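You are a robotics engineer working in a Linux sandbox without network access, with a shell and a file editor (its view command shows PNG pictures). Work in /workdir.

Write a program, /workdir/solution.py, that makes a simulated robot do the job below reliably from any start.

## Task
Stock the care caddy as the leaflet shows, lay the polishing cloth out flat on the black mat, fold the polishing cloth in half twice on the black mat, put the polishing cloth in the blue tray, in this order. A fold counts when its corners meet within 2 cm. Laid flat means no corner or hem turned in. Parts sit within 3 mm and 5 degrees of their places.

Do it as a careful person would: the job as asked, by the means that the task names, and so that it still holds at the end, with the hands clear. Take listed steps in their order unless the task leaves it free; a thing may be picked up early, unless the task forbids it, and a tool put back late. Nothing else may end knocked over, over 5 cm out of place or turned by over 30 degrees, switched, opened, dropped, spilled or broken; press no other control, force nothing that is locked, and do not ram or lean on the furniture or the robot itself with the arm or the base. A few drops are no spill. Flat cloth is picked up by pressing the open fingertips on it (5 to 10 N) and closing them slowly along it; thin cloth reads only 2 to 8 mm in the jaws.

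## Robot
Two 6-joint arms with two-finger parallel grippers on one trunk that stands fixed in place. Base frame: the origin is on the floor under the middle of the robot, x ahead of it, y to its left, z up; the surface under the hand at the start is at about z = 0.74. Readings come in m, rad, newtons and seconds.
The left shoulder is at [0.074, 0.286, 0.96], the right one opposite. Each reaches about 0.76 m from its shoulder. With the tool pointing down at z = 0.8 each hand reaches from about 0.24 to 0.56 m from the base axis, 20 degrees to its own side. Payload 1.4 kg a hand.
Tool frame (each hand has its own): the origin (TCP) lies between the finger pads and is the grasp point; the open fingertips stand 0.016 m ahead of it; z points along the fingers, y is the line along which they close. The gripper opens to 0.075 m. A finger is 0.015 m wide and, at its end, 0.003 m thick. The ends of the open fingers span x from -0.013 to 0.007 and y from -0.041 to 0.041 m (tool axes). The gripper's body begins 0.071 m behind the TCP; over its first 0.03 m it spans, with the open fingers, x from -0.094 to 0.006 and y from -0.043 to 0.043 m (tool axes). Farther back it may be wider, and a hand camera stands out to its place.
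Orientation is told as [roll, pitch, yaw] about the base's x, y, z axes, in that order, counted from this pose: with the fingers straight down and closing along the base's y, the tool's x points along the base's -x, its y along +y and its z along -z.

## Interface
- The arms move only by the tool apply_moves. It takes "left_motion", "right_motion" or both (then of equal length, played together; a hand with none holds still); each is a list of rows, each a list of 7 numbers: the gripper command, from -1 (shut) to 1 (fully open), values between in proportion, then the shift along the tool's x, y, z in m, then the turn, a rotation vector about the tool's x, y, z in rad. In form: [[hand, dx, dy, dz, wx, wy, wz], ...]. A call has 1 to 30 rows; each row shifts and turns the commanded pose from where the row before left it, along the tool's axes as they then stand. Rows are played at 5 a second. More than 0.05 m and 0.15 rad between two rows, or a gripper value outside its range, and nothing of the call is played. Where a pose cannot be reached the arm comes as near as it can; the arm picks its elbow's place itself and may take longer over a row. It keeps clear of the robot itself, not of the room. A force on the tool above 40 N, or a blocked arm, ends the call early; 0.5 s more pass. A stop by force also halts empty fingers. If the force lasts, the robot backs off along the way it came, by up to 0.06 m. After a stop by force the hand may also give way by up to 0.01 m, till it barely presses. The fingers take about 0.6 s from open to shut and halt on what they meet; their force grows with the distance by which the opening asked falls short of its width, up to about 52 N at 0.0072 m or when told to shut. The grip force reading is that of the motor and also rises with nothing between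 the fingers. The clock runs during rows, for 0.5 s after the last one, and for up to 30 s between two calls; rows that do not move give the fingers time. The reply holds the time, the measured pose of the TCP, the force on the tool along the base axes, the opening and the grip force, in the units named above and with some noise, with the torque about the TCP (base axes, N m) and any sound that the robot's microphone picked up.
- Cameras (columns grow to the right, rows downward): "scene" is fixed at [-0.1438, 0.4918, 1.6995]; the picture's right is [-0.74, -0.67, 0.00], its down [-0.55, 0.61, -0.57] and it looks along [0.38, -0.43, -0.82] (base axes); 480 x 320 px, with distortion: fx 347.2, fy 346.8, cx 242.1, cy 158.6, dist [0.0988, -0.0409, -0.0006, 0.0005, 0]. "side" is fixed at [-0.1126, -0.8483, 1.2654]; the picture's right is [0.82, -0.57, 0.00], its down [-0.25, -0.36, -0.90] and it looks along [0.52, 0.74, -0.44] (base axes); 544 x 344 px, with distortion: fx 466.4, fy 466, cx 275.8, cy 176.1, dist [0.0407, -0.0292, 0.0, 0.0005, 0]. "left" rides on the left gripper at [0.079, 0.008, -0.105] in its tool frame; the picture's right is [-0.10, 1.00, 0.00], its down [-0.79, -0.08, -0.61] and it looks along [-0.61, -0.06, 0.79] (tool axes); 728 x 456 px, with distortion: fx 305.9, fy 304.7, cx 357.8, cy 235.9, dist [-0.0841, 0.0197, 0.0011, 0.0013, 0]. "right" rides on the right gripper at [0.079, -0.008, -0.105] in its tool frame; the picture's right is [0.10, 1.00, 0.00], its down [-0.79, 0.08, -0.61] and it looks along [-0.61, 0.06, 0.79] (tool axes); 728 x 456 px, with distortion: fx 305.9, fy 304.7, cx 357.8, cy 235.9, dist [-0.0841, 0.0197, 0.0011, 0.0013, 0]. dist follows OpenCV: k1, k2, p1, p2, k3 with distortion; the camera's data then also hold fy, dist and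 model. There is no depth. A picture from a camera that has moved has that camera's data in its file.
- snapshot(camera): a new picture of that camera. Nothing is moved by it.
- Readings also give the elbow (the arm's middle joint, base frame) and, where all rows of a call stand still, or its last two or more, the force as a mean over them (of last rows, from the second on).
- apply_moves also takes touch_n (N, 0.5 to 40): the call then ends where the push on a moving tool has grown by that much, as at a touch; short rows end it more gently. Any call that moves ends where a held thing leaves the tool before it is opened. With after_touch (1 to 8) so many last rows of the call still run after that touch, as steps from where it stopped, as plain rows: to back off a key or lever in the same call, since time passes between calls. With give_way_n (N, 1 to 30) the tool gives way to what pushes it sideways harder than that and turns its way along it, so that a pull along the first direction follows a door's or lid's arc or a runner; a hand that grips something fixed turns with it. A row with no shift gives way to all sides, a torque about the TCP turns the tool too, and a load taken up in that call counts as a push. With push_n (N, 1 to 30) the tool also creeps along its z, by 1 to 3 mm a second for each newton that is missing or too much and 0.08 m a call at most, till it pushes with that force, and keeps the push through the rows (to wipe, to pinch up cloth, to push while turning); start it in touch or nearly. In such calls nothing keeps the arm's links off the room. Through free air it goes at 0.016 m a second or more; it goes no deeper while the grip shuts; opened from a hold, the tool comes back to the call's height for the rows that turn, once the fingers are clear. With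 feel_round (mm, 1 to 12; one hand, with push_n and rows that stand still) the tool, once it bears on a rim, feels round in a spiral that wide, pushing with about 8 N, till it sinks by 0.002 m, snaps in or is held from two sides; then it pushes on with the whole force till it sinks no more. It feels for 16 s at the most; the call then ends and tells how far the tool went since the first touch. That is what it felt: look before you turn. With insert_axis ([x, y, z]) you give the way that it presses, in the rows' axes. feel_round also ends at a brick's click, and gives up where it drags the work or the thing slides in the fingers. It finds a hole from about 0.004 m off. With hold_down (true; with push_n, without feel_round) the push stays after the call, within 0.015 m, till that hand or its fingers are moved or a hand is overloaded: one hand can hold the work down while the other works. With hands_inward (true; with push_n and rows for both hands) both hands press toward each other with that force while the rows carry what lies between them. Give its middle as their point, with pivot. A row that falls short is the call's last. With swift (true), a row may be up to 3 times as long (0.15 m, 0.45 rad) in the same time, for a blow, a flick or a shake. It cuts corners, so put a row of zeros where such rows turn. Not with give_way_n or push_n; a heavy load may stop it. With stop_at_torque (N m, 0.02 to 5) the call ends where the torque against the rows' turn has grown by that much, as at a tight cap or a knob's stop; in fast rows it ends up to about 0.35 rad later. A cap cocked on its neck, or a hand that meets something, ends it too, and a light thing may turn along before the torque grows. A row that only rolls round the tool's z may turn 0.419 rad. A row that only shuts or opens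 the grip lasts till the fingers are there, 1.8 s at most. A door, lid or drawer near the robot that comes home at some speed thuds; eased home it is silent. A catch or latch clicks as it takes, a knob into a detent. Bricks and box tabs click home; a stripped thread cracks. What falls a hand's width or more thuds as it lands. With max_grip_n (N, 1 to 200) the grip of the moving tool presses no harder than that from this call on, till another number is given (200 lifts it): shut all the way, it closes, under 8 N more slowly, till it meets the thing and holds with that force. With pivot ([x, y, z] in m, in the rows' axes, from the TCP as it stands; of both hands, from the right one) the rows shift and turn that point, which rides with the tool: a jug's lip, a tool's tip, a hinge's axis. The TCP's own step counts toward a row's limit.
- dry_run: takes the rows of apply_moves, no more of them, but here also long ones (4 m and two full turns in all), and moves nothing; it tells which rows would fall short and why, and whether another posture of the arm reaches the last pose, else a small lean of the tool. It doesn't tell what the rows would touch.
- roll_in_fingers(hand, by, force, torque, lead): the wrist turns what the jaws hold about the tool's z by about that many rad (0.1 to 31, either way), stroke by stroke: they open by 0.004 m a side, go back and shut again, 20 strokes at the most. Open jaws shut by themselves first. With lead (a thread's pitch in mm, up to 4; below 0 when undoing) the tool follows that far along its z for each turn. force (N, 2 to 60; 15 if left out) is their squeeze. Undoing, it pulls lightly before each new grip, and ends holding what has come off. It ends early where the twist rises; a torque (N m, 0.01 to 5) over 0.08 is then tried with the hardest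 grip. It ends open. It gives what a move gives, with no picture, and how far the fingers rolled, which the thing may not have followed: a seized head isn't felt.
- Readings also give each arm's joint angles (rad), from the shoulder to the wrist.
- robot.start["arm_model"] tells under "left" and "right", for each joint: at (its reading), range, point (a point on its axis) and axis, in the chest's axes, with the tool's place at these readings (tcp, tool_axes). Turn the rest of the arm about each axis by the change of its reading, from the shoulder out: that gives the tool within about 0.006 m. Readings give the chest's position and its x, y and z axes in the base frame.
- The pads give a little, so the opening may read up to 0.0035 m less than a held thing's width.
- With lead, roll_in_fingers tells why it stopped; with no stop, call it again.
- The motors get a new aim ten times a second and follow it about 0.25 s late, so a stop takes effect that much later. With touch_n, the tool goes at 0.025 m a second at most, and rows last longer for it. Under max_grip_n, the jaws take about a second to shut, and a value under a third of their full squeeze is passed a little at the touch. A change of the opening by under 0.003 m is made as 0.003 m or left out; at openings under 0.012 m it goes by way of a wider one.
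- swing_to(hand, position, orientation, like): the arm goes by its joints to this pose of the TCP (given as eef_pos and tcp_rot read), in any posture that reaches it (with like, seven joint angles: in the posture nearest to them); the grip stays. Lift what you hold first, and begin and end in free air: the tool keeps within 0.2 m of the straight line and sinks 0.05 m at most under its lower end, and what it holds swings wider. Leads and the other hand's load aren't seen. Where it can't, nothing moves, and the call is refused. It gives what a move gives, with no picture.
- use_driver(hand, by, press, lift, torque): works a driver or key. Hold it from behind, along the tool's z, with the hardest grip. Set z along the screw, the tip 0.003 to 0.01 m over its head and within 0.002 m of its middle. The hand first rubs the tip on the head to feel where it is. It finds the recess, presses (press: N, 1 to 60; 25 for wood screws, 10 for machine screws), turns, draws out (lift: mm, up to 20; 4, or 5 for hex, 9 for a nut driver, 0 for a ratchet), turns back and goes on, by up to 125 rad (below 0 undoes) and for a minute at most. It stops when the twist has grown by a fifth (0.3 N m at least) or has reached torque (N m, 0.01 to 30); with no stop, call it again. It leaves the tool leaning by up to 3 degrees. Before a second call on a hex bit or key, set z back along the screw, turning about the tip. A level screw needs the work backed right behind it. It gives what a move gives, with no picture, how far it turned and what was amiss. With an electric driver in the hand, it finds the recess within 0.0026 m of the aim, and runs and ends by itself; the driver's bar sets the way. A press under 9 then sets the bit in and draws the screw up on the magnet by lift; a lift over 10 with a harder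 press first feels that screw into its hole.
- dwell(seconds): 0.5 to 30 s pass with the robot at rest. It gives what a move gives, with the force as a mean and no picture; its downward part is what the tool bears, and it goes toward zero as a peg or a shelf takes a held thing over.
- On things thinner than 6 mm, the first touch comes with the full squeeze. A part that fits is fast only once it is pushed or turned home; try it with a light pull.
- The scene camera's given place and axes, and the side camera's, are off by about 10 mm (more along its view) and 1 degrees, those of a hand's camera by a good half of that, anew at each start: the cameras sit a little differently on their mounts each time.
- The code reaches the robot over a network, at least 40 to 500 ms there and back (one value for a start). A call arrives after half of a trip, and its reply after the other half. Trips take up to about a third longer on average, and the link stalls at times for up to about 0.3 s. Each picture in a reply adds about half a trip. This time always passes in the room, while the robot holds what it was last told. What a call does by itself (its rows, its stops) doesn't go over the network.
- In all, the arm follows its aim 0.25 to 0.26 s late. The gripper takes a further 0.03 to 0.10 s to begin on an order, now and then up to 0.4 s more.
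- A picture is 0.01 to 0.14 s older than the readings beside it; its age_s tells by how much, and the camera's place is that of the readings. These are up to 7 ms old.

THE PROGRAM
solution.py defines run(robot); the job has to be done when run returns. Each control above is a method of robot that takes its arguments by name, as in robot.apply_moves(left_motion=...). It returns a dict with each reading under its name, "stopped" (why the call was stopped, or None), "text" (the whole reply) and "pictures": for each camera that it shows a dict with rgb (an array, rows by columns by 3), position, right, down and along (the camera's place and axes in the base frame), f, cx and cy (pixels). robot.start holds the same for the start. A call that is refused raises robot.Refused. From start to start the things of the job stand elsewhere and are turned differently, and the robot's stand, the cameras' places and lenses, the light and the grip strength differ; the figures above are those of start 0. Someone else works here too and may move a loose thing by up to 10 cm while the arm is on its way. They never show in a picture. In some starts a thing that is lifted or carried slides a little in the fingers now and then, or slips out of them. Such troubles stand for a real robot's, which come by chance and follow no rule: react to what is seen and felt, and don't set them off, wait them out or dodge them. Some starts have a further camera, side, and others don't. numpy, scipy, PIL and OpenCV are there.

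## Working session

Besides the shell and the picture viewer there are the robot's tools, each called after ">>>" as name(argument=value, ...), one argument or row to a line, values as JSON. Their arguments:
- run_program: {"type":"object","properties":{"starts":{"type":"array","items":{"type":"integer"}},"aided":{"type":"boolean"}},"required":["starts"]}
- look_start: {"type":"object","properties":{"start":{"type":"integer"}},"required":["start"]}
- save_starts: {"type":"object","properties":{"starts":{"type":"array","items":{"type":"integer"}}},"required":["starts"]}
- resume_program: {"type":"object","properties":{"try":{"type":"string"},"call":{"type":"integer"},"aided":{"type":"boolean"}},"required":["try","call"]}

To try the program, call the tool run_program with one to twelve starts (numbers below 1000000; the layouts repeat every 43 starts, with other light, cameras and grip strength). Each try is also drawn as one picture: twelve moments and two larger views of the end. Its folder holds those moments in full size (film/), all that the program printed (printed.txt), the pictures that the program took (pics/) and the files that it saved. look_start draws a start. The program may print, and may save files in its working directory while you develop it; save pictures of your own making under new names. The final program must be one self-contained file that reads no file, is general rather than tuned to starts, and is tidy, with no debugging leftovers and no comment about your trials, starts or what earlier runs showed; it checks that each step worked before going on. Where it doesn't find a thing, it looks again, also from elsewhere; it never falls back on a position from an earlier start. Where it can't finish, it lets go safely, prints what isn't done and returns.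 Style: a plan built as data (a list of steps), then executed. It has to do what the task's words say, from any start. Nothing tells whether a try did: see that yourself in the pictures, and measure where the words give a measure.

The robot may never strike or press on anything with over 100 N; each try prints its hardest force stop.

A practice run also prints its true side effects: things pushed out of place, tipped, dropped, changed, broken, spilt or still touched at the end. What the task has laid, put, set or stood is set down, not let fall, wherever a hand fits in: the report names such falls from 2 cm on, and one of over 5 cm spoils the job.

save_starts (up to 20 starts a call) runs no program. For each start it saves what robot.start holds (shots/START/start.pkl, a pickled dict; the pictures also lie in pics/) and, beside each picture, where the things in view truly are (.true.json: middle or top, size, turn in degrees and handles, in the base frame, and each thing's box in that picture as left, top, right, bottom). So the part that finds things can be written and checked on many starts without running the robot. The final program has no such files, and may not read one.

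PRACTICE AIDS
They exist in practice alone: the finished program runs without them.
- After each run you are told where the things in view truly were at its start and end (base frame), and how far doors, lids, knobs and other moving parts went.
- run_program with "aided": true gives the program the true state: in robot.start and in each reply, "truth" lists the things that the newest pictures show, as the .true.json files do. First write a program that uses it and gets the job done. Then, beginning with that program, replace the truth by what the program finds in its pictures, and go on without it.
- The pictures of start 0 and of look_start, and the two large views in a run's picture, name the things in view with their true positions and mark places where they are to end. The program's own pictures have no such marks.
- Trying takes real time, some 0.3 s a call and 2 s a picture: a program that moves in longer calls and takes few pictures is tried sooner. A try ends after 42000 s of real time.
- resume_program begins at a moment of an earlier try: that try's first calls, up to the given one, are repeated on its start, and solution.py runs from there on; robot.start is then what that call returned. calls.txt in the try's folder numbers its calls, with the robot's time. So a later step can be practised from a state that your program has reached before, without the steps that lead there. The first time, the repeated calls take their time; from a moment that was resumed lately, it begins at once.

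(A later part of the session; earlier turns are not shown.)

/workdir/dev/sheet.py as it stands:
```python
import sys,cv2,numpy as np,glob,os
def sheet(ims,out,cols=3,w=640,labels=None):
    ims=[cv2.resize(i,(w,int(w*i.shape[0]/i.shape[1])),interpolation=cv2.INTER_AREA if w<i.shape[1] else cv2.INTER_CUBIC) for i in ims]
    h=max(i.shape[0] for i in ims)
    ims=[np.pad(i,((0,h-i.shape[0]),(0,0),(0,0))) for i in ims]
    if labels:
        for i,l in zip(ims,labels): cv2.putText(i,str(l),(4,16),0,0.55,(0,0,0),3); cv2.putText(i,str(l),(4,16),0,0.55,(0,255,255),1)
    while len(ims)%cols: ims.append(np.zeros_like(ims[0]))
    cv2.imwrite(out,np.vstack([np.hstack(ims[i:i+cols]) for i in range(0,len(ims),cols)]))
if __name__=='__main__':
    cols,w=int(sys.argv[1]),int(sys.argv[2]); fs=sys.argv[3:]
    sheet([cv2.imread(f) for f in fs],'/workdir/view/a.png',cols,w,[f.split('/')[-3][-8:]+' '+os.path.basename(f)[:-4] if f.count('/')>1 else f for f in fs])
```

```bash
cd /workdir && cat dev/x_cloth5.py dev/x_common.py dev/x_lib.py dev/x_f.py dev/x_g.py dev/hooks.py
```

```text
def label(f):
    k = corners(); tips = f.tips()
    for t in tips:
        d = np.linalg.norm((k - t.point)[:, :2], axis=1); t.id = int(np.argmin(d)) if d.min() < 0.02 else None; t.second = np.sort(d)[1]; t.alone = t.second > 0.035
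        say('   tip', t.point[:2], 'ang %.0f blunt %.0f' % (np.degrees(t.angle), np.degrees(t.blunt)), np.array(t.arms), t.id, d.min().round(3), t.alone)
    return tips
def square(f):
    box = cv2.minAreaRect((f.outline[:, :2]*1000).astype(np.float32)); w, h = np.array(box[1])/1000
    pts = np.c_[cv2.boxPoints(box)/1000, np.full(4, f.z)]
    near = np.array([f.outline[np.argmin(np.linalg.norm(f.outline-p, axis=1))] for p in pts])
    miss = np.linalg.norm(near-pts, axis=1)
    say('   box %.3f %.3f fill %.3f' % (w, h, f.area/w/h), miss)
    return w, h, f.area/w/h, miss, near
def along_outline(f, tip, way, d):
    i = np.argmin(np.linalg.norm(f.outline-tip.point, axis=1)); n = len(f.outline)
    p = f.outline[(i+way*d) % n]; t = unit(f.outline[(i+way*(d-10)+8) % n] - f.outline[(i+way*(d-10)-8) % n])
    return p, np.cross(UP, t)
def quality(t): return (1 - min(1, abs(t.angle-1.57)/0.7))*0.5 + min(min(t.arms), 0.08)/0.16
def flatten(c, h):
    m = c.mat.place; mid = np.array([m[0]+0.17, m[1]+0.35, 0.744]); vs = []; tag('heap')
    for dx, dy in ((-0.17, 0.06), (-0.13, -0.07)):
        c.travel({'left': c.stance('left', [mid[0]+dx, mid[1]+dy, 0.95], heading([0.25, -dy])), 'right': c.home('right')}, {'left': OPEN_WIDTH, 'right': 0.0}, rest=1); vs.append(c.look('left'))
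    f = h.footprint(vs, mid, 0.24, TABLE_Z + 0.003); tag('pre')
    tracks = [(tr.cost*0.3 + t.blunt*0.5 + t.angle*0.5 - 3*abs(t.point[1]-f.middle[1])*3, t.id, tr) for t in label(f) for tr in [h.plan_drape(h.grasp(t))] if tr]
    _, i, tr = min(tracks, key=lambda t: t[0]); say('drape', i, tr.cost, tr.side); h.drape(tr)
    last = 'drape'; held = []
    for it in range(9):
        f = h.overview(); tips = label(f); w, hh, fill, miss, near = square(f)
        if min(w, hh) > 0.255 and fill > 0.91 and miss.max() < 0.018 and abs(w-hh) < 0.018: say('FLAT', it); return f
        if it == 8: return None
        k = corners(); acts = []
        for t in tips: t.q = quality(t) - 0.5*any(apart(t.point, p) < 0.05 for p in held)
        for i, a in enumerate(tips):
            if a.id is not None: acts.append((1 + a.q*0.5 + 0.5*a.alone - (last == 'drape')*0.3, 'drape', a, None))
            else: acts.append((a.q*0.5, 'drape', a, None))
            for b in tips[:i]:
                d = apart(a.point, b.point); n = (a.id is not None) + (b.id is not None)
                if d < 0.15: continue
                if n == 2 and (a.id-b.id) % 2 == 1:
                    if a.alone and b.alone: acts.append((4 + a.q + b.q + (d > 0.22), 'adj', a, b))
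                    elif max(a.angle, b.angle) > 1.2 and d > 0.22: acts.append((2.5 + 0.2*(a.q + b.q), 'apex', a, b))
                if d > 0.3:
                    for x, y in ((a, b), (b, a)):
                        if y.id is not None and y.angle > 1.2 and max(y.arms) > 0.07: acts.append((2.8 + 0.3*y.q, 'skew', x, y))
                elif d > 0.22 and n == 1 and last == 'drape': acts.append((1.2 + 0.5*(a.q + b.q), 'any', a, b))
        for score, kind, a, b in sorted(acts, key=lambda p: -p[0])[:7]:
            if kind == 'drape':
                plan = h.plan_drape(h.grasp(a))
            else:
                ga, gb = h.grasp(a), h.grasp(b); width = 0.24 if kind in ('adj', 'apex') else 0.3
                if kind == 'apex': ga, gb = [h.grasp(t, 0.026 if t.alone else 0.062) for t in (a, b)]
                if kind == 'skew':
                    p, inw = along_outline(f, b, 1 if b.arms[1] > b.arms[0] else -1, int(1000*min(max(b.arms)-0.012, 0.11))); gb = Grasp(at_height(p + 0.016*inw, MAT_Z), unit(inw + b.inward), b.point)
                plan = h.plan_spread(ga, gb, f.middle, width)
            say('  act', kind, a.id, b and b.id, round(score, 2), plan and (round(plan.cost, 2) if kind == 'drape' else (round(plan[0], 2), plan[2], [round(math.degrees(t.yaw)) for t in plan[1]])))
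            if plan and (kind == 'drape' or plan[0] < 3): break
        if not plan: return None
        last = kind
        try:
            if kind == 'drape': h.drape(plan)
            else:
                width = h.hang(plan[1])
                if width: h.lay(plan[1], width, plan[2])
        except Hindered: say('HINDERED'); h.put_down()
        held = [c.tips(s) for s in SIDES] if kind != 'drape' else []
def run(robot):
    robot = Spy(robot); c = Cell(robot); tag('survey')
    c.survey(); say('mat', c.mat.place, TR('black mat')['top']); true_room(c)
    h = ClothHands(c)
    try: flatten(c, h)
    except Exception: say(traceback.format_exc())

def corners(): return np.array(TR()['own_corners'])
def report(c, t):
    k = corners(); say(t, 'L', c.tips('left'), c.hands['left'].width, 'R', c.tips('right'), c.hands['right'].width, 'K', str(k.tolist()).replace(' ', ''), TR()['lies_open'])
def true_room(c):
    m = c.mat.place
    c.room.things['leaflet'] = Block(frame(rot([0, 0.32, 0]), [m[0]+0.29, m[1]-0.17, 0.855]), (0.05, 0.31, 0.16))
    c.room.things['caddy'] = Block(frame(np.eye(3), [m[0]+0.07, m[1]-0.325, 0.753]), (*CADDY_HALF, 0.013))
    t = TR('blue tray')
    if t: c.room.things['tray'] = Rim(frame(rot([0, 0, math.radians(t['yaw'])]), t['centre']), (0.103, 0.103, 0.01))
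    for n in HOLES:
        t = TR(n)
        if t: c.room.things[n] = Post(at_height(t['centre'], t['foot_top_z'][1]), t['size'][0]/2)
def spy(cls, name, text=None):
    f = getattr(cls, name)
    def g(self, *a, **k):
        r = f(self, *a, **k); report(self.cell, name + ' -> ' + str(r)[:40]); return r
    setattr(cls, name, g)
for _n in ('pinch', 'stretch', 'let_go'): spy(ClothHands, _n)
_ov = ClothHands.overview
def _overview(self):
    tag('over'); f = _ov(self); tag('pre'); report(self.cell, 'OVER area %.4f' % f.area); checkpoint(self.cell); return f
ClothHands.overview = _overview
def checkpoint(c, **more):
    os.makedirs('ck', exist_ok=True)
    st = {k: v for k, v in c.rig.robot.start.items() if k != 'pictures'}
    if not os.path.exists('ck/start.pkl'): pickle.dump(dict(st, pictures={s: c.rig.robot.start['pictures'][s] for s in SIDES}), open('ck/start.pkl', 'wb'))
    pickle.dump(dict(hands={s: {k: v for k, v in h.__dict__.items() if k != 'arm'} for s, h in c.hands.items()}, errors={s: a.errors for s, a in c.arms.items()},
                     mat=c.mat.place, truth=dict(_STATE['truth']), calls=_STATE['calls'], **more), open(f"ck/{_STATE['calls']}.pkl", 'wb'))
def resume(robot):
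    """dev/resume.txt: RUN CALL [words]"""
    words = open('/workdir/dev/resume.txt').read().split(); d = pickle.load(open(f'/workdir/runs/{words[0]}/ck/{words[1]}.pkl', 'rb'))
    robot.start = pickle.load(open(f'/workdir/runs/{words[0]}/ck/start.pkl', 'rb')); c = Cell(robot)
    for s in SIDES: c.hands[s].__dict__.update(d['hands'][s]); c.arms[s].errors = d['errors'][s]
    c.mat = Mat(d['mat']); _STATE['truth'] = d['truth']; _STATE['calls'] = d['calls']
    return c, d, words[2:]

def square(f):
    box = cv2.minAreaRect((f.outline[:, :2]*1000).astype(np.float32)); w, h = np.array(box[1])/1000
    pts = np.c_[cv2.boxPoints(box)/1000, np.full(4, f.z)]
    near = np.array([f.outline[np.argmin(np.linalg.norm(f.outline-p, axis=1))] for p in pts])
    miss = np.linalg.norm(near-pts, axis=1)
    say('   box %.3f %.3f fill %.3f' % (w, h, f.area/w/h), miss)
    return w, h, f.area/w/h, miss, near
def meet(t):
    k = corners(); D = np.linalg.norm(k[:, None, :2]-k[None, :, :2], axis=2)
    say('MEET', t, {f'{i}{j}': int(D[i, j]*1000) for i in range(4) for j in range(i) if D[i, j] < 0.09}, TR()['lies_open'], 'top', TR()['top_z'], str((k*1000).round().astype(int).tolist()).replace(' ', ''))
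X, Y = np.eye(3)[:2]
def shot(c, s, t): tag('x ' + t); c.look(s); meet(t)
def run(robot):
    robot = Spy(robot); c, d, words = resume(robot); true_room(c); h = ClothHands(c)
    n = int(os.path.basename(os.getcwd())[:3]) - int(words[0]); kind = words[1:][n]; say('variant', kind)
    try:
        f = h.footprint([c.look(s) for s in SIDES], h.middle, 0.3); near = square(f)[4]
        VAR[kind](c, h, near)
        f = h.overview(); near = square(f)[4]; meet('end')
    except Exception: say('\n'.join(l[:120] for l in traceback.format_exc().splitlines() if 'File' in l or 'Error' in l))

def seen_corners(h, view, expected, within=0.03):
    f = h.footprint([view], np.mean(expected, axis=0), 0.22); out = []
    mid = f.middle
    for p, d in expected_dirs(expected, h.bulk):
        near = f.outline[np.linalg.norm((f.outline - p)[:, :2], axis=1) < within + 0.02]
        out.append(near[np.argmax(near @ d)] if len(near) else p)
    return np.array(out)
def expected_dirs(points, bulk):
    return [(p, unit((p - bulk)*[1, 1, 0])) for p in points]
def settle(c, poses, force):
    c.move({s: [raised(p, 0.018), raised(p, 0.008)] for s, p in poses.items()}, speed=0.12, rest=1); c.rig.trim(list(poses))
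    c.move({s: p for s, p in poses.items()}, speed=0.12, rest=2)
    deeper = {s: np.clip((force - c.hands[s].force[2]) / 450, -0.012, 0.012) for s in poses}
    c.shift({s: -deeper[s]*UP for s in poses}, rest=1)
def close(c, sides, W, rows=5):
    grips = [grip_for(w) for w in np.linspace(W, 0.006, rows)] + [-1.0]
    for _ in range(2):
        if not c.rig.play({s: [(c.hands[s].goal, g) for g in grips if g <= c.hands[s].grip] for s in sides}): break
def legs(c, s, pts, along):
    d = (pts - c.tips(s)) @ along; return (d*1000).round().astype(int).tolist(), int(1000*d.sum())
def fold1(c, h, near, way=-1, W=0.045, force=7, inset=0.012, taut=0.008, wipe=0.025):
    o = near[np.argsort(-near[:, 1])]; ends = {'left': o[:2], 'right': o[2:]}; h.bulk = near.mean(0); way = way*X
    ends = {s: p[np.argsort(p[:, 0])] for s, p in ends.items()}; k = corners()
    ids = {s: [int(np.argmin(np.linalg.norm(k-p, axis=1))) for p in ends[s]] for s in SIDES}
    across = unit(ends['left'].mean(0) - ends['right'].mean(0)); ridge = heading(across); along = np.cross(across, UP)
    points = {s: ends[s].mean(0) - c.hands[s].sign*inset*across for s in SIDES}; mid = np.mean(list(points.values()), axis=0)
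    end = at_height(h.middle, 0); end[0] = max(h.middle[0] - 0.10, 0.27) if way[0] < 0 else max(h.middle[0] + 0.0, 0.42); tracks = {}
    for s, p in points.items():
        turn = wrap(math.pi/2 - ridge, math.pi); off = rot(turn*UP) @ (p - mid) * (1 + taut/0.256)
        st = [(at_height(p, MAT_Z + z), 0.0) for z in (0.07, 0.13, 0.185)] + [(at_height(end - back*way, MAT_Z + z) + off, 1.0) for back, z in PROFILE]
        g = Grasp(at_height(p, MAT_Z), -way)
        tracks[s] = [h.track(s, g, (cost + 3*abs(wrap(yaw-ridge, math.pi)) + 2*(math.sin(yaw)*c.hands[s].sign > 0), yaw, lean), st, turn) for cost, yaw, lean in h.options(s, g, ridge)]
    best = h.best_pair(tracks); say('double', [(round(t.cost, 2), round(math.degrees(t.yaw))) for t in best], ids)
    poses = {t.side: t.poses[0] for t in best}
    c.travel({s: c.above(s, p, 0.11) for s, p in poses.items()}, dict.fromkeys(SIDES, W), rest=1); tag('y hover')
    for s in SIDES:
        pts = seen_corners(h, c.look(s), ends[s]); say(s, 'hover seen', legs(c, s, pts, along), 'true', legs(c, s, corners()[ids[s]], along), 'over', legs(c, s, ends[s], along))
        poses[s] = shifted(poses[s], along*((pts.mean(0) - points[s]) @ along)); ends[s] = pts
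    settle(c, poses, force); tag('y down')
    for s in SIDES:
        pts = seen_corners(h, c.look(s), ends[s]); say(s, 'down seen', legs(c, s, pts, along), 'true', legs(c, s, corners()[ids[s]], along), 'hover', legs(c, s, ends[s], along), c.hands[s].force, 'roll', round(c.pose(s)[2, 1], 3))
    close(c, SIDES, W); tag('x shut')
    for s in SIDES:
        pts = seen_corners(h, c.look(s), ends[s] + np.outer([1, -1], W/2*along)); say(s, 'shut seen', legs(c, s, pts, along), 'true', legs(c, s, corners()[ids[s]], along), c.hands[s].width)
    c.move({t.side: [shifted(p, poses[t.side][:3, 3] - t.poses[0][:3, 3]) for p in t.poses[1:4]] + t.poses[4:5] for t in best}, speed=0.13); meet('top')
    c.move({t.side: t.poses[5:] for t in best}, speed=0.13); meet('held')
    release(c, SIDES, way, wipe); meet('free')
def release(c, sides, way, wipe, W=0.045):
    c.rig.play({s: [(shifted(c.hands[s].goal, share*W/2*way), grip_for(share*W)) for share in (0.25, 0.5, 0.75, 1, 1)] for s in sides})
    c.shift({s: wipe*way + 0.006*UP for s in sides}, speed=0.06); c.move({s: c.above(s, c.pose(s), 0.06) for s in sides}, persist=True)
PROFILE = [(0.21, 0.185), (0.205, 0.135), (0.19, 0.115), (0.13, 0.105), (0.07, 0.06), (0.03, 0.025), (0.008, 0.012), (0, 0.004)]

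def strip_ends(f, p, e, along):
    """extent of the strip along its length, near its fold edge and near its open edge"""
    o = f.outline - p; u, v = o @ along, o @ e; out = []
    for side in (-1, 1):
        part = side*u > 0.06; q = o[part]
        out.append([q[np.argmax(q @ (side*along + k*e))] + p for k in (-1, 1)])
    return np.array(out)


def fold2(c, h, near, s1=0.012, W1=0.075, lift=0.04, share=0.5, W2=0.05, f2=3, wipe=0.025, sg=1, drag=0.06, bias=0.0035, tilt=0.0):
    o = near[np.argsort(-near[:, 0])]; fold, free = o[:2].mean(0), o[2:].mean(0); along = unit(o[2]-o[3] if o[2, 1] > o[3, 1] else o[3]-o[2]); e = np.cross(UP, along)
    s = 'right' if h.middle[1] < 0.03 else 'left'; O = other_side(s); c.travel({O: c.home(O)})
    def measure(t, p):
        tag(t); f = h.footprint([c.look(s)], p, 0.22); E = strip_ends(f, p, e, along); d = (E - c.tips(s)); k = corners() - c.tips(s); a = c.pose(s)[:3, 1]; b = np.cross(UP, a)
        say(t, 'seen', (d @ a*1000).round().tolist(), (d @ b*1000).round().tolist(), 'true', (k @ a*1000).round(), (k @ b*1000).round(), c.hands[s].width)
        mid = f.outline[np.abs((f.outline - p) @ along) < 0.03]; return E, mid[np.argmax(mid @ e)]
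    def pose_at(p): yaw = heading(-e); return with_tips_at(at_height(p, MAT_Z), tool_axes(yaw, h.on_table(s, at_height(p, MAT_Z), [yaw])[0]))
    p = fold + s1*e
    c.travel({s: c.above(s, pose_at(free - 0.06*e), 0.12)}, {s: W1}, rest=1); E, _ = measure('y hover', p)
    along = unit(E[1, 1] - E[0, 1]); e = np.cross(UP, along); p = p + along*((E[:, 1].mean(0) - p) @ along - sg*bias); pose = pose_at(p)
    c.move({s: c.above(s, pose, 0.04)}); settle(c, {s: pose}, 7); close(c, [s], W1, 8)
    c.move({s: raised(pose, lift)}, speed=0.1, persist=True); c.move({s: raised(pose, lift/2)})
    c.set_grips({s: grip_for(0.04)}, 3); p = p + 0.04*e
    c.move({s: c.above(s, c.pose(s), 0.08)}); c.move({s: c.above(s, pose_at(p), 0.11)}, {s: grip_for(W2)}, rest=1); E, rim = measure('x ridge', p)
    along = unit(E[1, 1] - E[0, 1]); e = np.cross(UP, along)
    p = p + e*((rim - p) @ e - 0.14*(1-share)); p = p + along*((E[:, 1].mean(0) - p) @ along - sg*bias); pose = pose_at(p); yaw = heading(-e)
    settle(c, {s: pose}, f2); close(c, [s], W2, 6); measure('y again', p)
    way = sg*Y; end = at_height([p[0], h.middle[1] + sg*0.10], 0)
    prof = [(0.135+drag, 0.15), (0.13+drag, 0.105), (0.115+drag, 0.09), (0.07+drag, 0.075), (0.025+drag, 0.045), (drag, 0.025), (0.008, 0.016), (0, 0.008)]
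    poses = [c.leaning(s, at_height(p, MAT_Z + z), tool_axes(yaw)) for z in (0.06, 0.11, 0.15)]
    poses += [c.leaning(s, at_height(end - back*way, MAT_Z + z), rot(tilt*min(1, i/5)*np.cross(UP, way)) @ tool_axes(0.0)) for i, (back, z) in enumerate(prof)]
    c.move({s: poses}, speed=0.13); meet('held')
    if tilt: c.set_grips({s: grip_for(0.014)}, 2); c.shift({s: 0.055*way + 0.004*UP}, speed=0.08); c.shift({s: 0.06*UP + 0.01*way})
    else: release(c, [s], way, wipe)
    shot(c, s, 'free')
def carry(c, h, kind='drag', W=0.04, force=6):
    f = h.overview(); near = square(f)[4]; s = 'left'; c.travel({'right': c.home('right')}); hand = c.hands[s]
    o = near[np.argsort(-near[:, 1])]; edge = o[:2][np.argsort(-o[:2, 0])]; out = np.cross(UP, unit(edge[0]-edge[1])); tray = c.room.things['tray'].pose
    ty = rot(wrap(heading(tray[:3, 0]), math.pi/2)*UP) @ Y; tx = np.cross(ty, UP); mid = at_height(tray[:3, 3], MAT_Z)
    p = edge.mean(0) - (W/2 - 0.006)*out; yaw = heading(out) - math.pi/2; way = ty; end = mid + (0.078 - W + 0.006)*ty; yaw2 = heading(tx)
    p = at_height(p, MAT_Z + 0.002); pose = with_tips_at(p, tool_axes(yaw, h.on_table(s, p, [yaw])[0]))
    c.travel({s: c.above(s, pose, 0.06)}, {s: W}, rest=1); settle(c, {s: pose}, force)
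    c.rig.play({s: [(shifted(hand.goal, -(W-w)/2*out), grip_for(w)) for w in list(np.linspace(W, 0.006, int(W/0.008))) + [0]]}); shot(c, s, 'carry shut'); say(hand.width)
    p = c.tips(s)
    if kind == 'hang':
        poses = [c.leaning(s, at_height(p - b*out, MAT_Z + z), tool_axes(yaw)) for b, z in ((0.005, 0.05), (0.03, 0.1), (0.05, 0.155))]
        prof = [(0.11, 0.155), (0.11, 0.118), (0.10, 0.10), (0.06, 0.075), (0.03, 0.045), (0.0, 0.022), (0, 0.01)]
    else:
        poses = [c.leaning(s, at_height(p + 0.02*out, MAT_Z + 0.04), tool_axes(yaw))]
        prof = [(0.2, 0.05), (0.12, 0.05), (0.06, 0.04), (0.02, 0.03), (0, 0.02), (0, 0.01)]
    poses += [c.leaning(s, at_height(end - back*way, MAT_Z + z), tool_axes(yaw2)) for back, z in prof]
    c.move({s: poses[:4]}, {s: -1.0}, speed=0.13); shot(c, s, 'carry top'); c.move({s: poses[4:]}, speed=0.13); meet('held')
    release(c, [s], way, 0.008, 0.03)
    c.travel({s: c.stance(s, mid + [-0.02, 0, 0.12], 0.0)}, {s: OPEN_WIDTH}); shot(c, s, 'tray')
VAR = dict(N=lambda *a: fold1(*a, way=-1), F=lambda *a: fold1(*a, way=1), H=lambda c, h, n: [fold2(c, h, n), carry(c, h)],
           I=lambda c, h, n: [fold2(c, h, n, tilt=0.6, bias=0.001), carry(c, h, 'hang')])

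def square_up(c, h, depth=0.012, w=0.018, force=6, s='right', W=0.07, inw=None):
    k = corners().mean(0); inw = unit((np.array(TR()['centre']) - k)*[1, 1, 0])
    c.travel({other_side(s): c.home(other_side(s))}); tray = c.room.things.pop('tray')
    p = at_height(k + depth*inw, MAT_Z); _, yaw, lean = h.options(s, Grasp(p, inw))[0]; pose = with_tips_at(p, tool_axes(yaw, lean)); say(math.degrees(yaw), math.degrees(heading(inw)), lean)
    c.travel({s: c.above(s, pose, 0.05)}, {s: W}, rest=1); shot(c, s, 'before'); settle(c, {s: pose}, force); say(c.hands[s].force, c.tips(s))
    c.set_grips({s: grip_for(w)}, int((W-w)/0.008)+1); meet('shut'); c.set_grips({s: grip_for(0.045)}, 3)
    c.move({s: c.above(s, c.pose(s), 0.05)}, {s: grip_for(0.045)}); c.set_grips({s: 1.0}); shot(c, s, 'squared'); c.room.things['tray'] = tray
def carry2(c, h, kind, W=0.06, force=6, depth=0.022):
    f = h.overview(); near = square(f)[4]; s = 'left'; c.travel({'right': c.home('right')}); hand = c.hands[s]
    apex = near[np.argmax(near @ (X+Y))]; out = unit(apex - near[np.argmin(near @ (X+Y))]); tray = c.room.things['tray'].pose
    ty = rot(wrap(heading(tray[:3, 0]), math.pi/2)*UP) @ Y; tx = np.cross(ty, UP); mid = at_height(tray[:3, 3], MAT_Z)
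    p = at_height(apex - depth*out, MAT_Z); yaw = heading(out); way = unit(tx+ty); end = mid + (0.112-depth)*way; yaw2 = heading(way)
    pose = with_tips_at(p, tool_axes(yaw, h.on_table(s, p, [yaw])[0]))
    c.travel({s: c.above(s, pose, 0.06)}, {s: W}, rest=1); settle(c, {s: pose}, force); close(c, [s], W, 7); shot(c, s, 'carry shut'); say(hand.width)
    if kind == 'hang':
        poses = [c.leaning(s, at_height(p - b*out, MAT_Z + z), tool_axes(yaw)) for b, z in ((0.005, 0.07), (0.04, 0.14), (0.08, 0.215))]
        poses += [c.leaning(s, at_height(end - back*way, MAT_Z + z), tool_axes(yaw2)) for back, z in [(0.18, 0.215), (0.17, 0.17), (0.14, 0.14), (0.08, 0.10), (0.035, 0.06), (0.01, 0.03), (0, 0.008)]]
    else:
        start = end - 0.09*way
        poses = [c.leaning(s, at_height(p + share*(start-p), MAT_Z + z), tool_axes(yaw + share*(yaw2-yaw))) for share, z in ((0.03, 0.03), (0.15, 0.05), (0.6, 0.055), (1, 0.055))]
        poses += [c.leaning(s, at_height(end - back*way, MAT_Z + z), tool_axes(yaw2)) for back, z in [(0.04, 0.04), (0.005, 0.025), (0, 0.008)]]
    c.move({s: poses[:4]}, {s: -1.0}, speed=0.13); shot(c, s, 'carry top'); c.move({s: poses[4:]}, speed=0.13); meet('held')
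    c.set_grips({s: grip_for(0.03)}, 3); c.move({s: c.above(s, c.pose(s), 0.06)})
    c.travel({s: c.stance(s, mid + [-0.02, 0, 0.12], 0.0)}, {s: OPEN_WIDTH}); shot(c, s, 'tray')
VAR.update(K1=lambda c, h, n: [square_up(c, h), carry2(c, h, 'drag'), square_up(c, h, s='left', W=0.055)], K2=lambda c, h, n: [square_up(c, h, depth=0.008, w=0.014), carry2(c, h, 'hang'), square_up(c, h, s='left', W=0.055)])

# ---------------- development hooks ----------------
import pickle, time, os, sys, traceback
np.set_printoptions(precision=3, suppress=True, linewidth=200)
_LOG = open('log.txt', 'w')
_STATE = dict(calls=0, truth={}, t0=time.time(), shots=0, t=0)
def say(*a):
    print(f"[{_STATE['calls']} t{_STATE['t']} r{time.time()-_STATE['t0']:.0f}]", *a, file=_LOG, flush=True)
def TR(name='polishing cloth'):
    return _STATE['truth'].get(name)
class Spy:
    def __init__(self, robot):
        self._r = robot; self.start = robot.start; self.Refused = robot.Refused
        _STATE['truth'].update({t['name']: t for t in robot.start.get('truth', [])})
    def __getattr__(self, name):
        f = getattr(self._r, name)
        def call(**kw):
            r = f(**kw); _STATE['calls'] += 1; _STATE['t'] = r.get('t', _STATE['t'])
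            _STATE['truth'].update({t['name']: t for t in r.get('truth', [])})
            odd = {k: v for k, v in r.items() if k not in ('text', 'truth', 'pictures', 't', 'taken') and not k.startswith(('left_', 'right_', 'chest')) and 'joints allow' not in k and v is not None}
            if odd and name != 'dry_run': say('   note', name, {k: v for k, v in kw.items() if 'motion' not in k}, str(odd)[:330])
            return r
        return call
    def __getstate__(self): return dict(start=self.start)
    def __setstate__(self, d): self.__dict__.update(d); self._r = None
_look = Cell.look
def _spy_look(self, side, *a, **k):
    v = _look(self, side, *a, **k); _STATE['shots'] += 1
    os.makedirs('views', exist_ok=True)
    v.name = f"{_STATE['calls']:03d}_{side}"
    d = {k: x for k, x in v.__dict__.items() if k not in ('images', 'hidden', 'rgb')}
    d['png'] = cv2.imencode('.png', v.rgb)[1]; d['hid'] = np.packbits(v.hidden); d['truth'] = dict(_STATE['truth']); d['tag'] = _STATE.get('tag')
    d['tools'] = {s: self.pose(s) for s in SIDES}; d['widths'] = {s: self.hands[s].width for s in SIDES}; d['mat'] = None if self.mat is None else self.mat.place
    pickle.dump(d, open(f'views/{v.name}.pkl', 'wb'))
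    return v
Cell.look = _spy_look
def tag(t): _STATE['tag'] = t
```

```bash
cd /workdir && cat dev/cs.sh dev/sv.py dev/lib.py dev/x_stock.py && cut -c1-170 runs/054_start33/log.txt | sed -n 25,75p
```

```text
#!/bin/bash
for d in /workdir/runs/$1_start*; do echo "== ${d##*_} $(tail -1 $d/log.txt | cut -d']' -f1) downs=$(grep -c ' down ' $d/log.txt)"; grep -E "RESULT|note|TROUBLE|NOT FOUND|PUT BACK|Error|File|LYING|RIGHT" $d/log.txt | grep -vE "RESULT.*True True \[[ -]*[012]\. +-?[012]\.\] \[0.752, [0-9.]*\] [012]$" | grep -v dry_run | cut -c1-${N:-200} | head -${H:-12}; done; date
"""sv.py run:from:to ... : crops round the tool"""
from lib import *
ims=[];labs=[]
for a in sys.argv[1:]:
    r,lo,hi=a.split(':')
    for v in views('runs/'+r):
        if int(lo)<=int(v.name.split('_')[0])<=int(hi) and str(v.tag).startswith(os.environ.get('T','')):
            p=v.project(v.tool[:3,3]); x0=int(p[0]-150); y0=max(0,int(p[1]-150))
            t=min((v.truth[q.name] for q in PARTS if q.name in v.truth), key=lambda t: np.linalg.norm(np.array(t['centre'])-v.tool[:3,3])); off=(np.array(t['centre'])-v.truth['care caddy']['centre'])[:2]-HOLES[t['name']][:2]
            im=v.rgb[...,::-1] if os.environ.get('F') else v.rgb[y0:y0+280,x0:x0+300,::-1]
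            ims.append(im[::-1,::-1].copy()); labs.append(f"{v.name[:3]} {v.tag[:6]} {(off*1000).round().astype(int).tolist()} z{t['foot_top_z'][0]} t{t['tilt']}")
show(ims,int(os.environ.get('C',6)),int(os.environ.get('W',310)),labs)
import sys,pickle,glob,json,os
_ns={}
for f in sorted(glob.glob('/workdir/src/*.py')): exec(compile(open(f).read(),f,'exec'),globals())
sys.path.insert(0,'/workdir/dev')
from sheet import sheet
np.set_printoptions(precision=4,suppress=True,linewidth=160)
def start(s): return pickle.load(open(f'/workdir/shots/{s}/start.pkl','rb'))
def truth(s):
    th={}
    for f in glob.glob(f'/workdir/shots/{s}/pics/*.true.json'):
        for t in json.load(open(f))['things']: th[t['name']]=t
    return th
STARTS=sorted(int(x) for x in os.listdir('/workdir/shots'))
def zoom(im,x0,y0,x1,y1,k=3,step=20,gain=1.0):
    c=cv2.resize(np.clip(im[y0:y1,x0:x1]*gain,0,255).astype(np.uint8),None,fx=k,fy=k,interpolation=cv2.INTER_CUBIC)
    for x in range(-(-x0//step)*step,x1,step):
        X=int((x-x0+.5)*k); cv2.line(c,(X,0),(X,8),(0,0,255)); cv2.putText(c,str(x),(X-12,20),0,0.38,(0,0,255))
        for y in range(-(-y0//step)*step,y1,step): cv2.circle(c,(X,int((y-y0+.5)*k)),1,(0,0,255),-1)
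    for y in range(-(-y0//step)*step,y1,step):
        Y=int((y-y0+.5)*k); cv2.putText(c,str(y),(0,Y+4),0,0.38,(0,0,255))
    return c
def load_view(f):
    d=pickle.load(open(f,'rb')); v=View.__new__(View); v.__dict__.update(d); v.images={}
    v.rgb=cv2.imdecode(d['png'],1); v.hidden=np.unpackbits(d['hid'])[:v.height*v.width].reshape(v.height,v.width)>0
    return v
def views(run,tag=None):
    vs=[load_view(f) for f in sorted(glob.glob(f'{run}/views/*.pkl'))]
    return [v for v in vs if tag is None or str(v.tag).startswith(tag)]
def marked(v):
    im=v.rgb[...,::-1].copy(); c=v.truth.get('polishing cloth')
    if c:
        for i,p in enumerate(v.project(np.array(c['own_corners']))):
            if np.isfinite(p).all() and abs(p).max()<3000: cv2.circle(im,tuple(np.round(p).astype(int)),7,[(0,0,255),(255,0,0),(255,0,255),(255,255,0)][i],2)
    return im
def ortho(vs,centre,half=0.27,z=MAT_Z+0.003,step=0.001):
    g=level_grid([*centre[:2],0],(half,half),step,z); acc=np.zeros(g.shape,np.float32); best=np.full(g.shape[:2],-9.0)
    for v in vs:
        px=v.project(g); ok=sample((~v.hidden).astype(np.float32),px)>.99
        d=g-v.pose[:3,3]; sc=np.where(ok,-np.linalg.norm(d[...,:2],axis=2),-9); up=sc>best
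        acc[up]=sample(v.rgb,px)[up]; best=np.maximum(best,sc)
    return acc[...,::-1].astype(np.uint8).copy(),g
def drawtop(vs,centre,half=0.27,z=MAT_Z+0.003,tips=True):
    im,g=ortho(vs,centre,half,z); P=lambda p:(int(round((p[1]-g[0,0,1])/.001)),int(round((p[0]-g[0,0,0])/.001)))
    f=Footprint(vs,centre,half,z)
    if tips:
        for t in f.tips(): cv2.line(im,P(t.point),P(t.point-0.015*t.inward),(0,0,255),2)
    for i,p in enumerate(vs[0].truth['polishing cloth']['own_corners']): cv2.circle(im,P(p),6,[(0,0,255),(255,0,0),(255,0,255),(255,255,0)][i],2)
    return im[::-1,::-1].copy()
def show(ims,cols=3,w=640,labels=None): sheet(ims,'/workdir/view/a.png',cols,w,labels)
class Still:
    Refused=RuntimeError
    def __init__(s,n): s.start=start(n)
def cell_at(n,mat=None):
    c=Cell(Still(n)); m=truth(n)['black mat']['top'] if mat is None else mat; c.mat=Mat([m[0],m[1],0]); return c
def virtual(c,side,pose,width,otherpose=None):
    v=View(c.rig.robot.start['pictures'][side]); v.pose=pose@c.arms[side].mount(); v.hidden=gripper_mask(v,c.arms[side].finger_mount,width)
    if otherpose is not None: v.hide_balls(*c.balls(SIDES[1-SIDES.index(side)],otherpose,width))
    return v
SAB = {2, 7, 9, 14, 21, 38}
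def sabotage(k, part, rng):
    c = k.cell; c.travel({'left': c.home('left')}); tag('sab')
    if not k.search(part) or not k.stands(part) or not k.fetch(part, []): return
    w = k.way; c.move({'right': w.stations[0]}, speed=0.1)
    for _ in range(30):
        P = raised(blend(w.stations[0], w.stations[1], rng.uniform(0.2, 0.9)), 0.004); a = rng.uniform(-3.14, 3.14)
        mid = apply(P @ k.held, part.height/2*UP); G = standing(mid) @ frame(rot(0.8*level(a)), np.zeros(3)) @ standing(-mid) @ P
        if c.room_at('right', G, 0.075) > 0.005 and c.room.distance(apply(G @ k.held, part.corners())).min() > 0.005: break
    c.move({'right': G}, speed=0.1); k.let_go(0.075); say('SABOTAGE', part.name)
def run(robot):
    robot = Spy(robot); c = Cell(robot); tag('survey'); n = int(os.getcwd().split('start')[-1]); rng = np.random.default_rng(n)
    try:
        c.survey(); say('mat', c.mat.place, TR('black mat')['top'], c.caddy.place, c.tray.place)
        k = Stocking(c)
        for part in PARTS:
            try:
                if n in SAB: sabotage(k, part, rng)
                k.stock(part)
            except Trouble as e: say('TROUBLE', e); k.loose.remove(part)
        tag('final'); c.look_at('right', c.caddy.place, 0.1, 0.26)
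        tag('leaflet'); c.move({'right': c.stance('right', [c.mat.place[0]-0.02, c.mat.place[1]-0.2, 1.0], 0.0, 0.7)}, rest=1); c.look('right')
    except Exception: say(traceback.format_exc())
[47 t57.2 r121]     aside [-1.002 -0.004  3.112]
[48 t58.6 r124]     at (-0.004, -0.005, 1) [-0.117 -0.356 -4.087] [ 1.9  0.3 -1.6]
[49 t59.6 r126]     at (-0.001, -0.009, 0) [-1.659 -0.199 -6.462] [-1.6 -0.2 -0.9]
[50 t60.6 r128]     at (0.0, -0.017, 0) [  0.707   0.197 -14.352] [-2.6 -0.5  0.2]
[51 t60.6 r145]   held 0.62 3 [-7.819  1.303]
[51 t60.6 r146]   down [  0.747  -0.722 -13.956]
[54 t67.2 r159]   seated? [ 2.465  0.789 -1.791] [0.741 0.15 ] 0.69 odd 9.0
[54 t67.2 r159]   RESULT floor oil bottle True True [ 1. -0.] [0.752, 0.852] 0
[68 t82.8 r182]   fetch beeswax jar True [array([  0.269,  -0.452,   0.76 , -65.828,   8.   ]), array([  0.444,  -0.346,   0.772, -51.739,   8.   ])] 0.0529 0.075
[70 t86.5 r190]   held 0.89 1 [-7.437  0.513]
[72 t88.2 r194]   held 0.85 1 [-7.488  0.53 ]
[72 t88.2 r194]     aside [ 1.391 -1.697  6.207]
[73 t89.5 r196]     aside [ 1.315 -0.365  4.892]
[74 t90.9 r199]     at (-0.004, -0.005, 1) [-2.035  0.116 -3.919] [ 1.3 -0.7 -0.8]
[75 t91.9 r201]     at (-0.001, -0.009, 0) [-0.028  0.099 -6.985] [-2.1  0.2 -0.9]
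[76 t92.9 r202]     at (0.0, -0.017, 0) [  0.862   0.034 -14.474] [-0.6 -1.2  1. ]
[77 t92.9 r204]   held 0.74 1 [-7.445  0.638]
[77 t92.9 r204]   down [  0.776  -0.296 -13.132]
[80 t96.2 r211]   seated? [ 1.932 -1.09  -1.466] [-0.206  0.499] 0.82 odd 3.6
[80 t96.2 r211]   RESULT beeswax jar True True [ 1. -1.] [0.752, 0.792] 0
[87 t103.3 r222]   fetch felt buffer False [array([  0.186,  -0.438,   0.768, -47.57 ,  -8.   ]), array([  0.387,  -0.259,   0.78 , 112.837,  -8.   ])] 0.0537 0.054
[93 t109.2 r232]   fetch felt buffer False [array([  0.185,  -0.44 ,   0.768, -32.78 ,  -8.   ]), array([  0.387,  -0.259,   0.78 , 112.837,  -8.   ])] 0.0537 0.054
[99 t115.0 r241]   fetch felt buffer False [array([  0.185,  -0.441,   0.768, -17.731,  -8.   ]), array([  0.387,  -0.259,   0.78 , 112.837,  -8.   ])] 0.0537 0.054
[105 t121.8 r252]   fetch felt buffer False [array([  0.187,  -0.438,   0.768, -62.685,  -8.   ]), array([  0.387,  -0.259,   0.78 , 112.837,  -8.   ])] 0.0537 0.054
[121 t139.4 r280]   fetch felt buffer True [array([  0.18 ,  -0.439,   0.77 , -32.73 , -24.   ]), array([  0.387,  -0.264,   0.782,  97.837, -24.   ])] 0.0286 0.054
[123 t145.2 r293]   held 0.75 1 [26.053 -1.129]
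[125 t147.6 r301]   held 0.63 2 [25.966 -0.718]
[125 t147.6 r301]     aside [ 4.093 -0.511  9.908]
[126 t150.2 r306]     at (-0.004, -0.005, 1) [ 2.192 -4.035  3.242] [-1.   2.3  6.3]
[127 t150.2 r308]   held 0.78 1 [26.021 -0.971]
[127 t150.2 r309]   down [ 2.515 -2.036  4.609]
[130 t152.8 r314]   held 0.68 1 [26.1   -0.576]
[130 t152.8 r315]     aside [ 7.96  -1.775 10.372]
[131 t154.1 r317]     aside [8.788 0.825 9.643]
[132 t154.9 r319]     aside [ 8.002 -0.757  9.144]
[133 t155.7 r320]     aside [8.363 0.832 9.549]
[134 t156.5 r322]     aside [ 7.999 -0.329  9.549]
[135 t158.1 r326]     at (-0.004, -0.005, 1) [ 2.336 -3.04   3.532] [-2.3  4.7  8.5]
[136 t158.1 r327]   held 0.81 1 [26.331 -0.568]
[136 t158.1 r327]   down [ 2.272 -2.758  4.731]
[139 t160.7 r333]   held 0.75 1 [26.112 -0.681]
[139 t160.7 r334]     aside [ 7.905 -2.11   9.838]
[140 t162.0 r336]     aside [ 8.977 -0.858  9.94 ]
[141 t162.8 r337]     aside [ 9.274 -0.028  9.83 ]
[142 t164.4 r341]     at (-0.004, -0.005, 1) [ 0.675 -1.854  2.541] [-1.5  3.   9.7]
[143 t164.4 r342]   held 0.78 1 [26.406  0.027]
[143 t164.4 r342]   down [ 0.934 -2.124  4.091]
[146 t167.0 r349]   held 0.75 1 [26.308 -0.54 ]
[146 t167.0 r350]     aside [ 6.71  -2.73  10.702]
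[147 t168.4 r352]     aside [ 8.022 -0.777  9.671]
[148 t169.2 r354]     aside [8.436 0.342 9.877]
```

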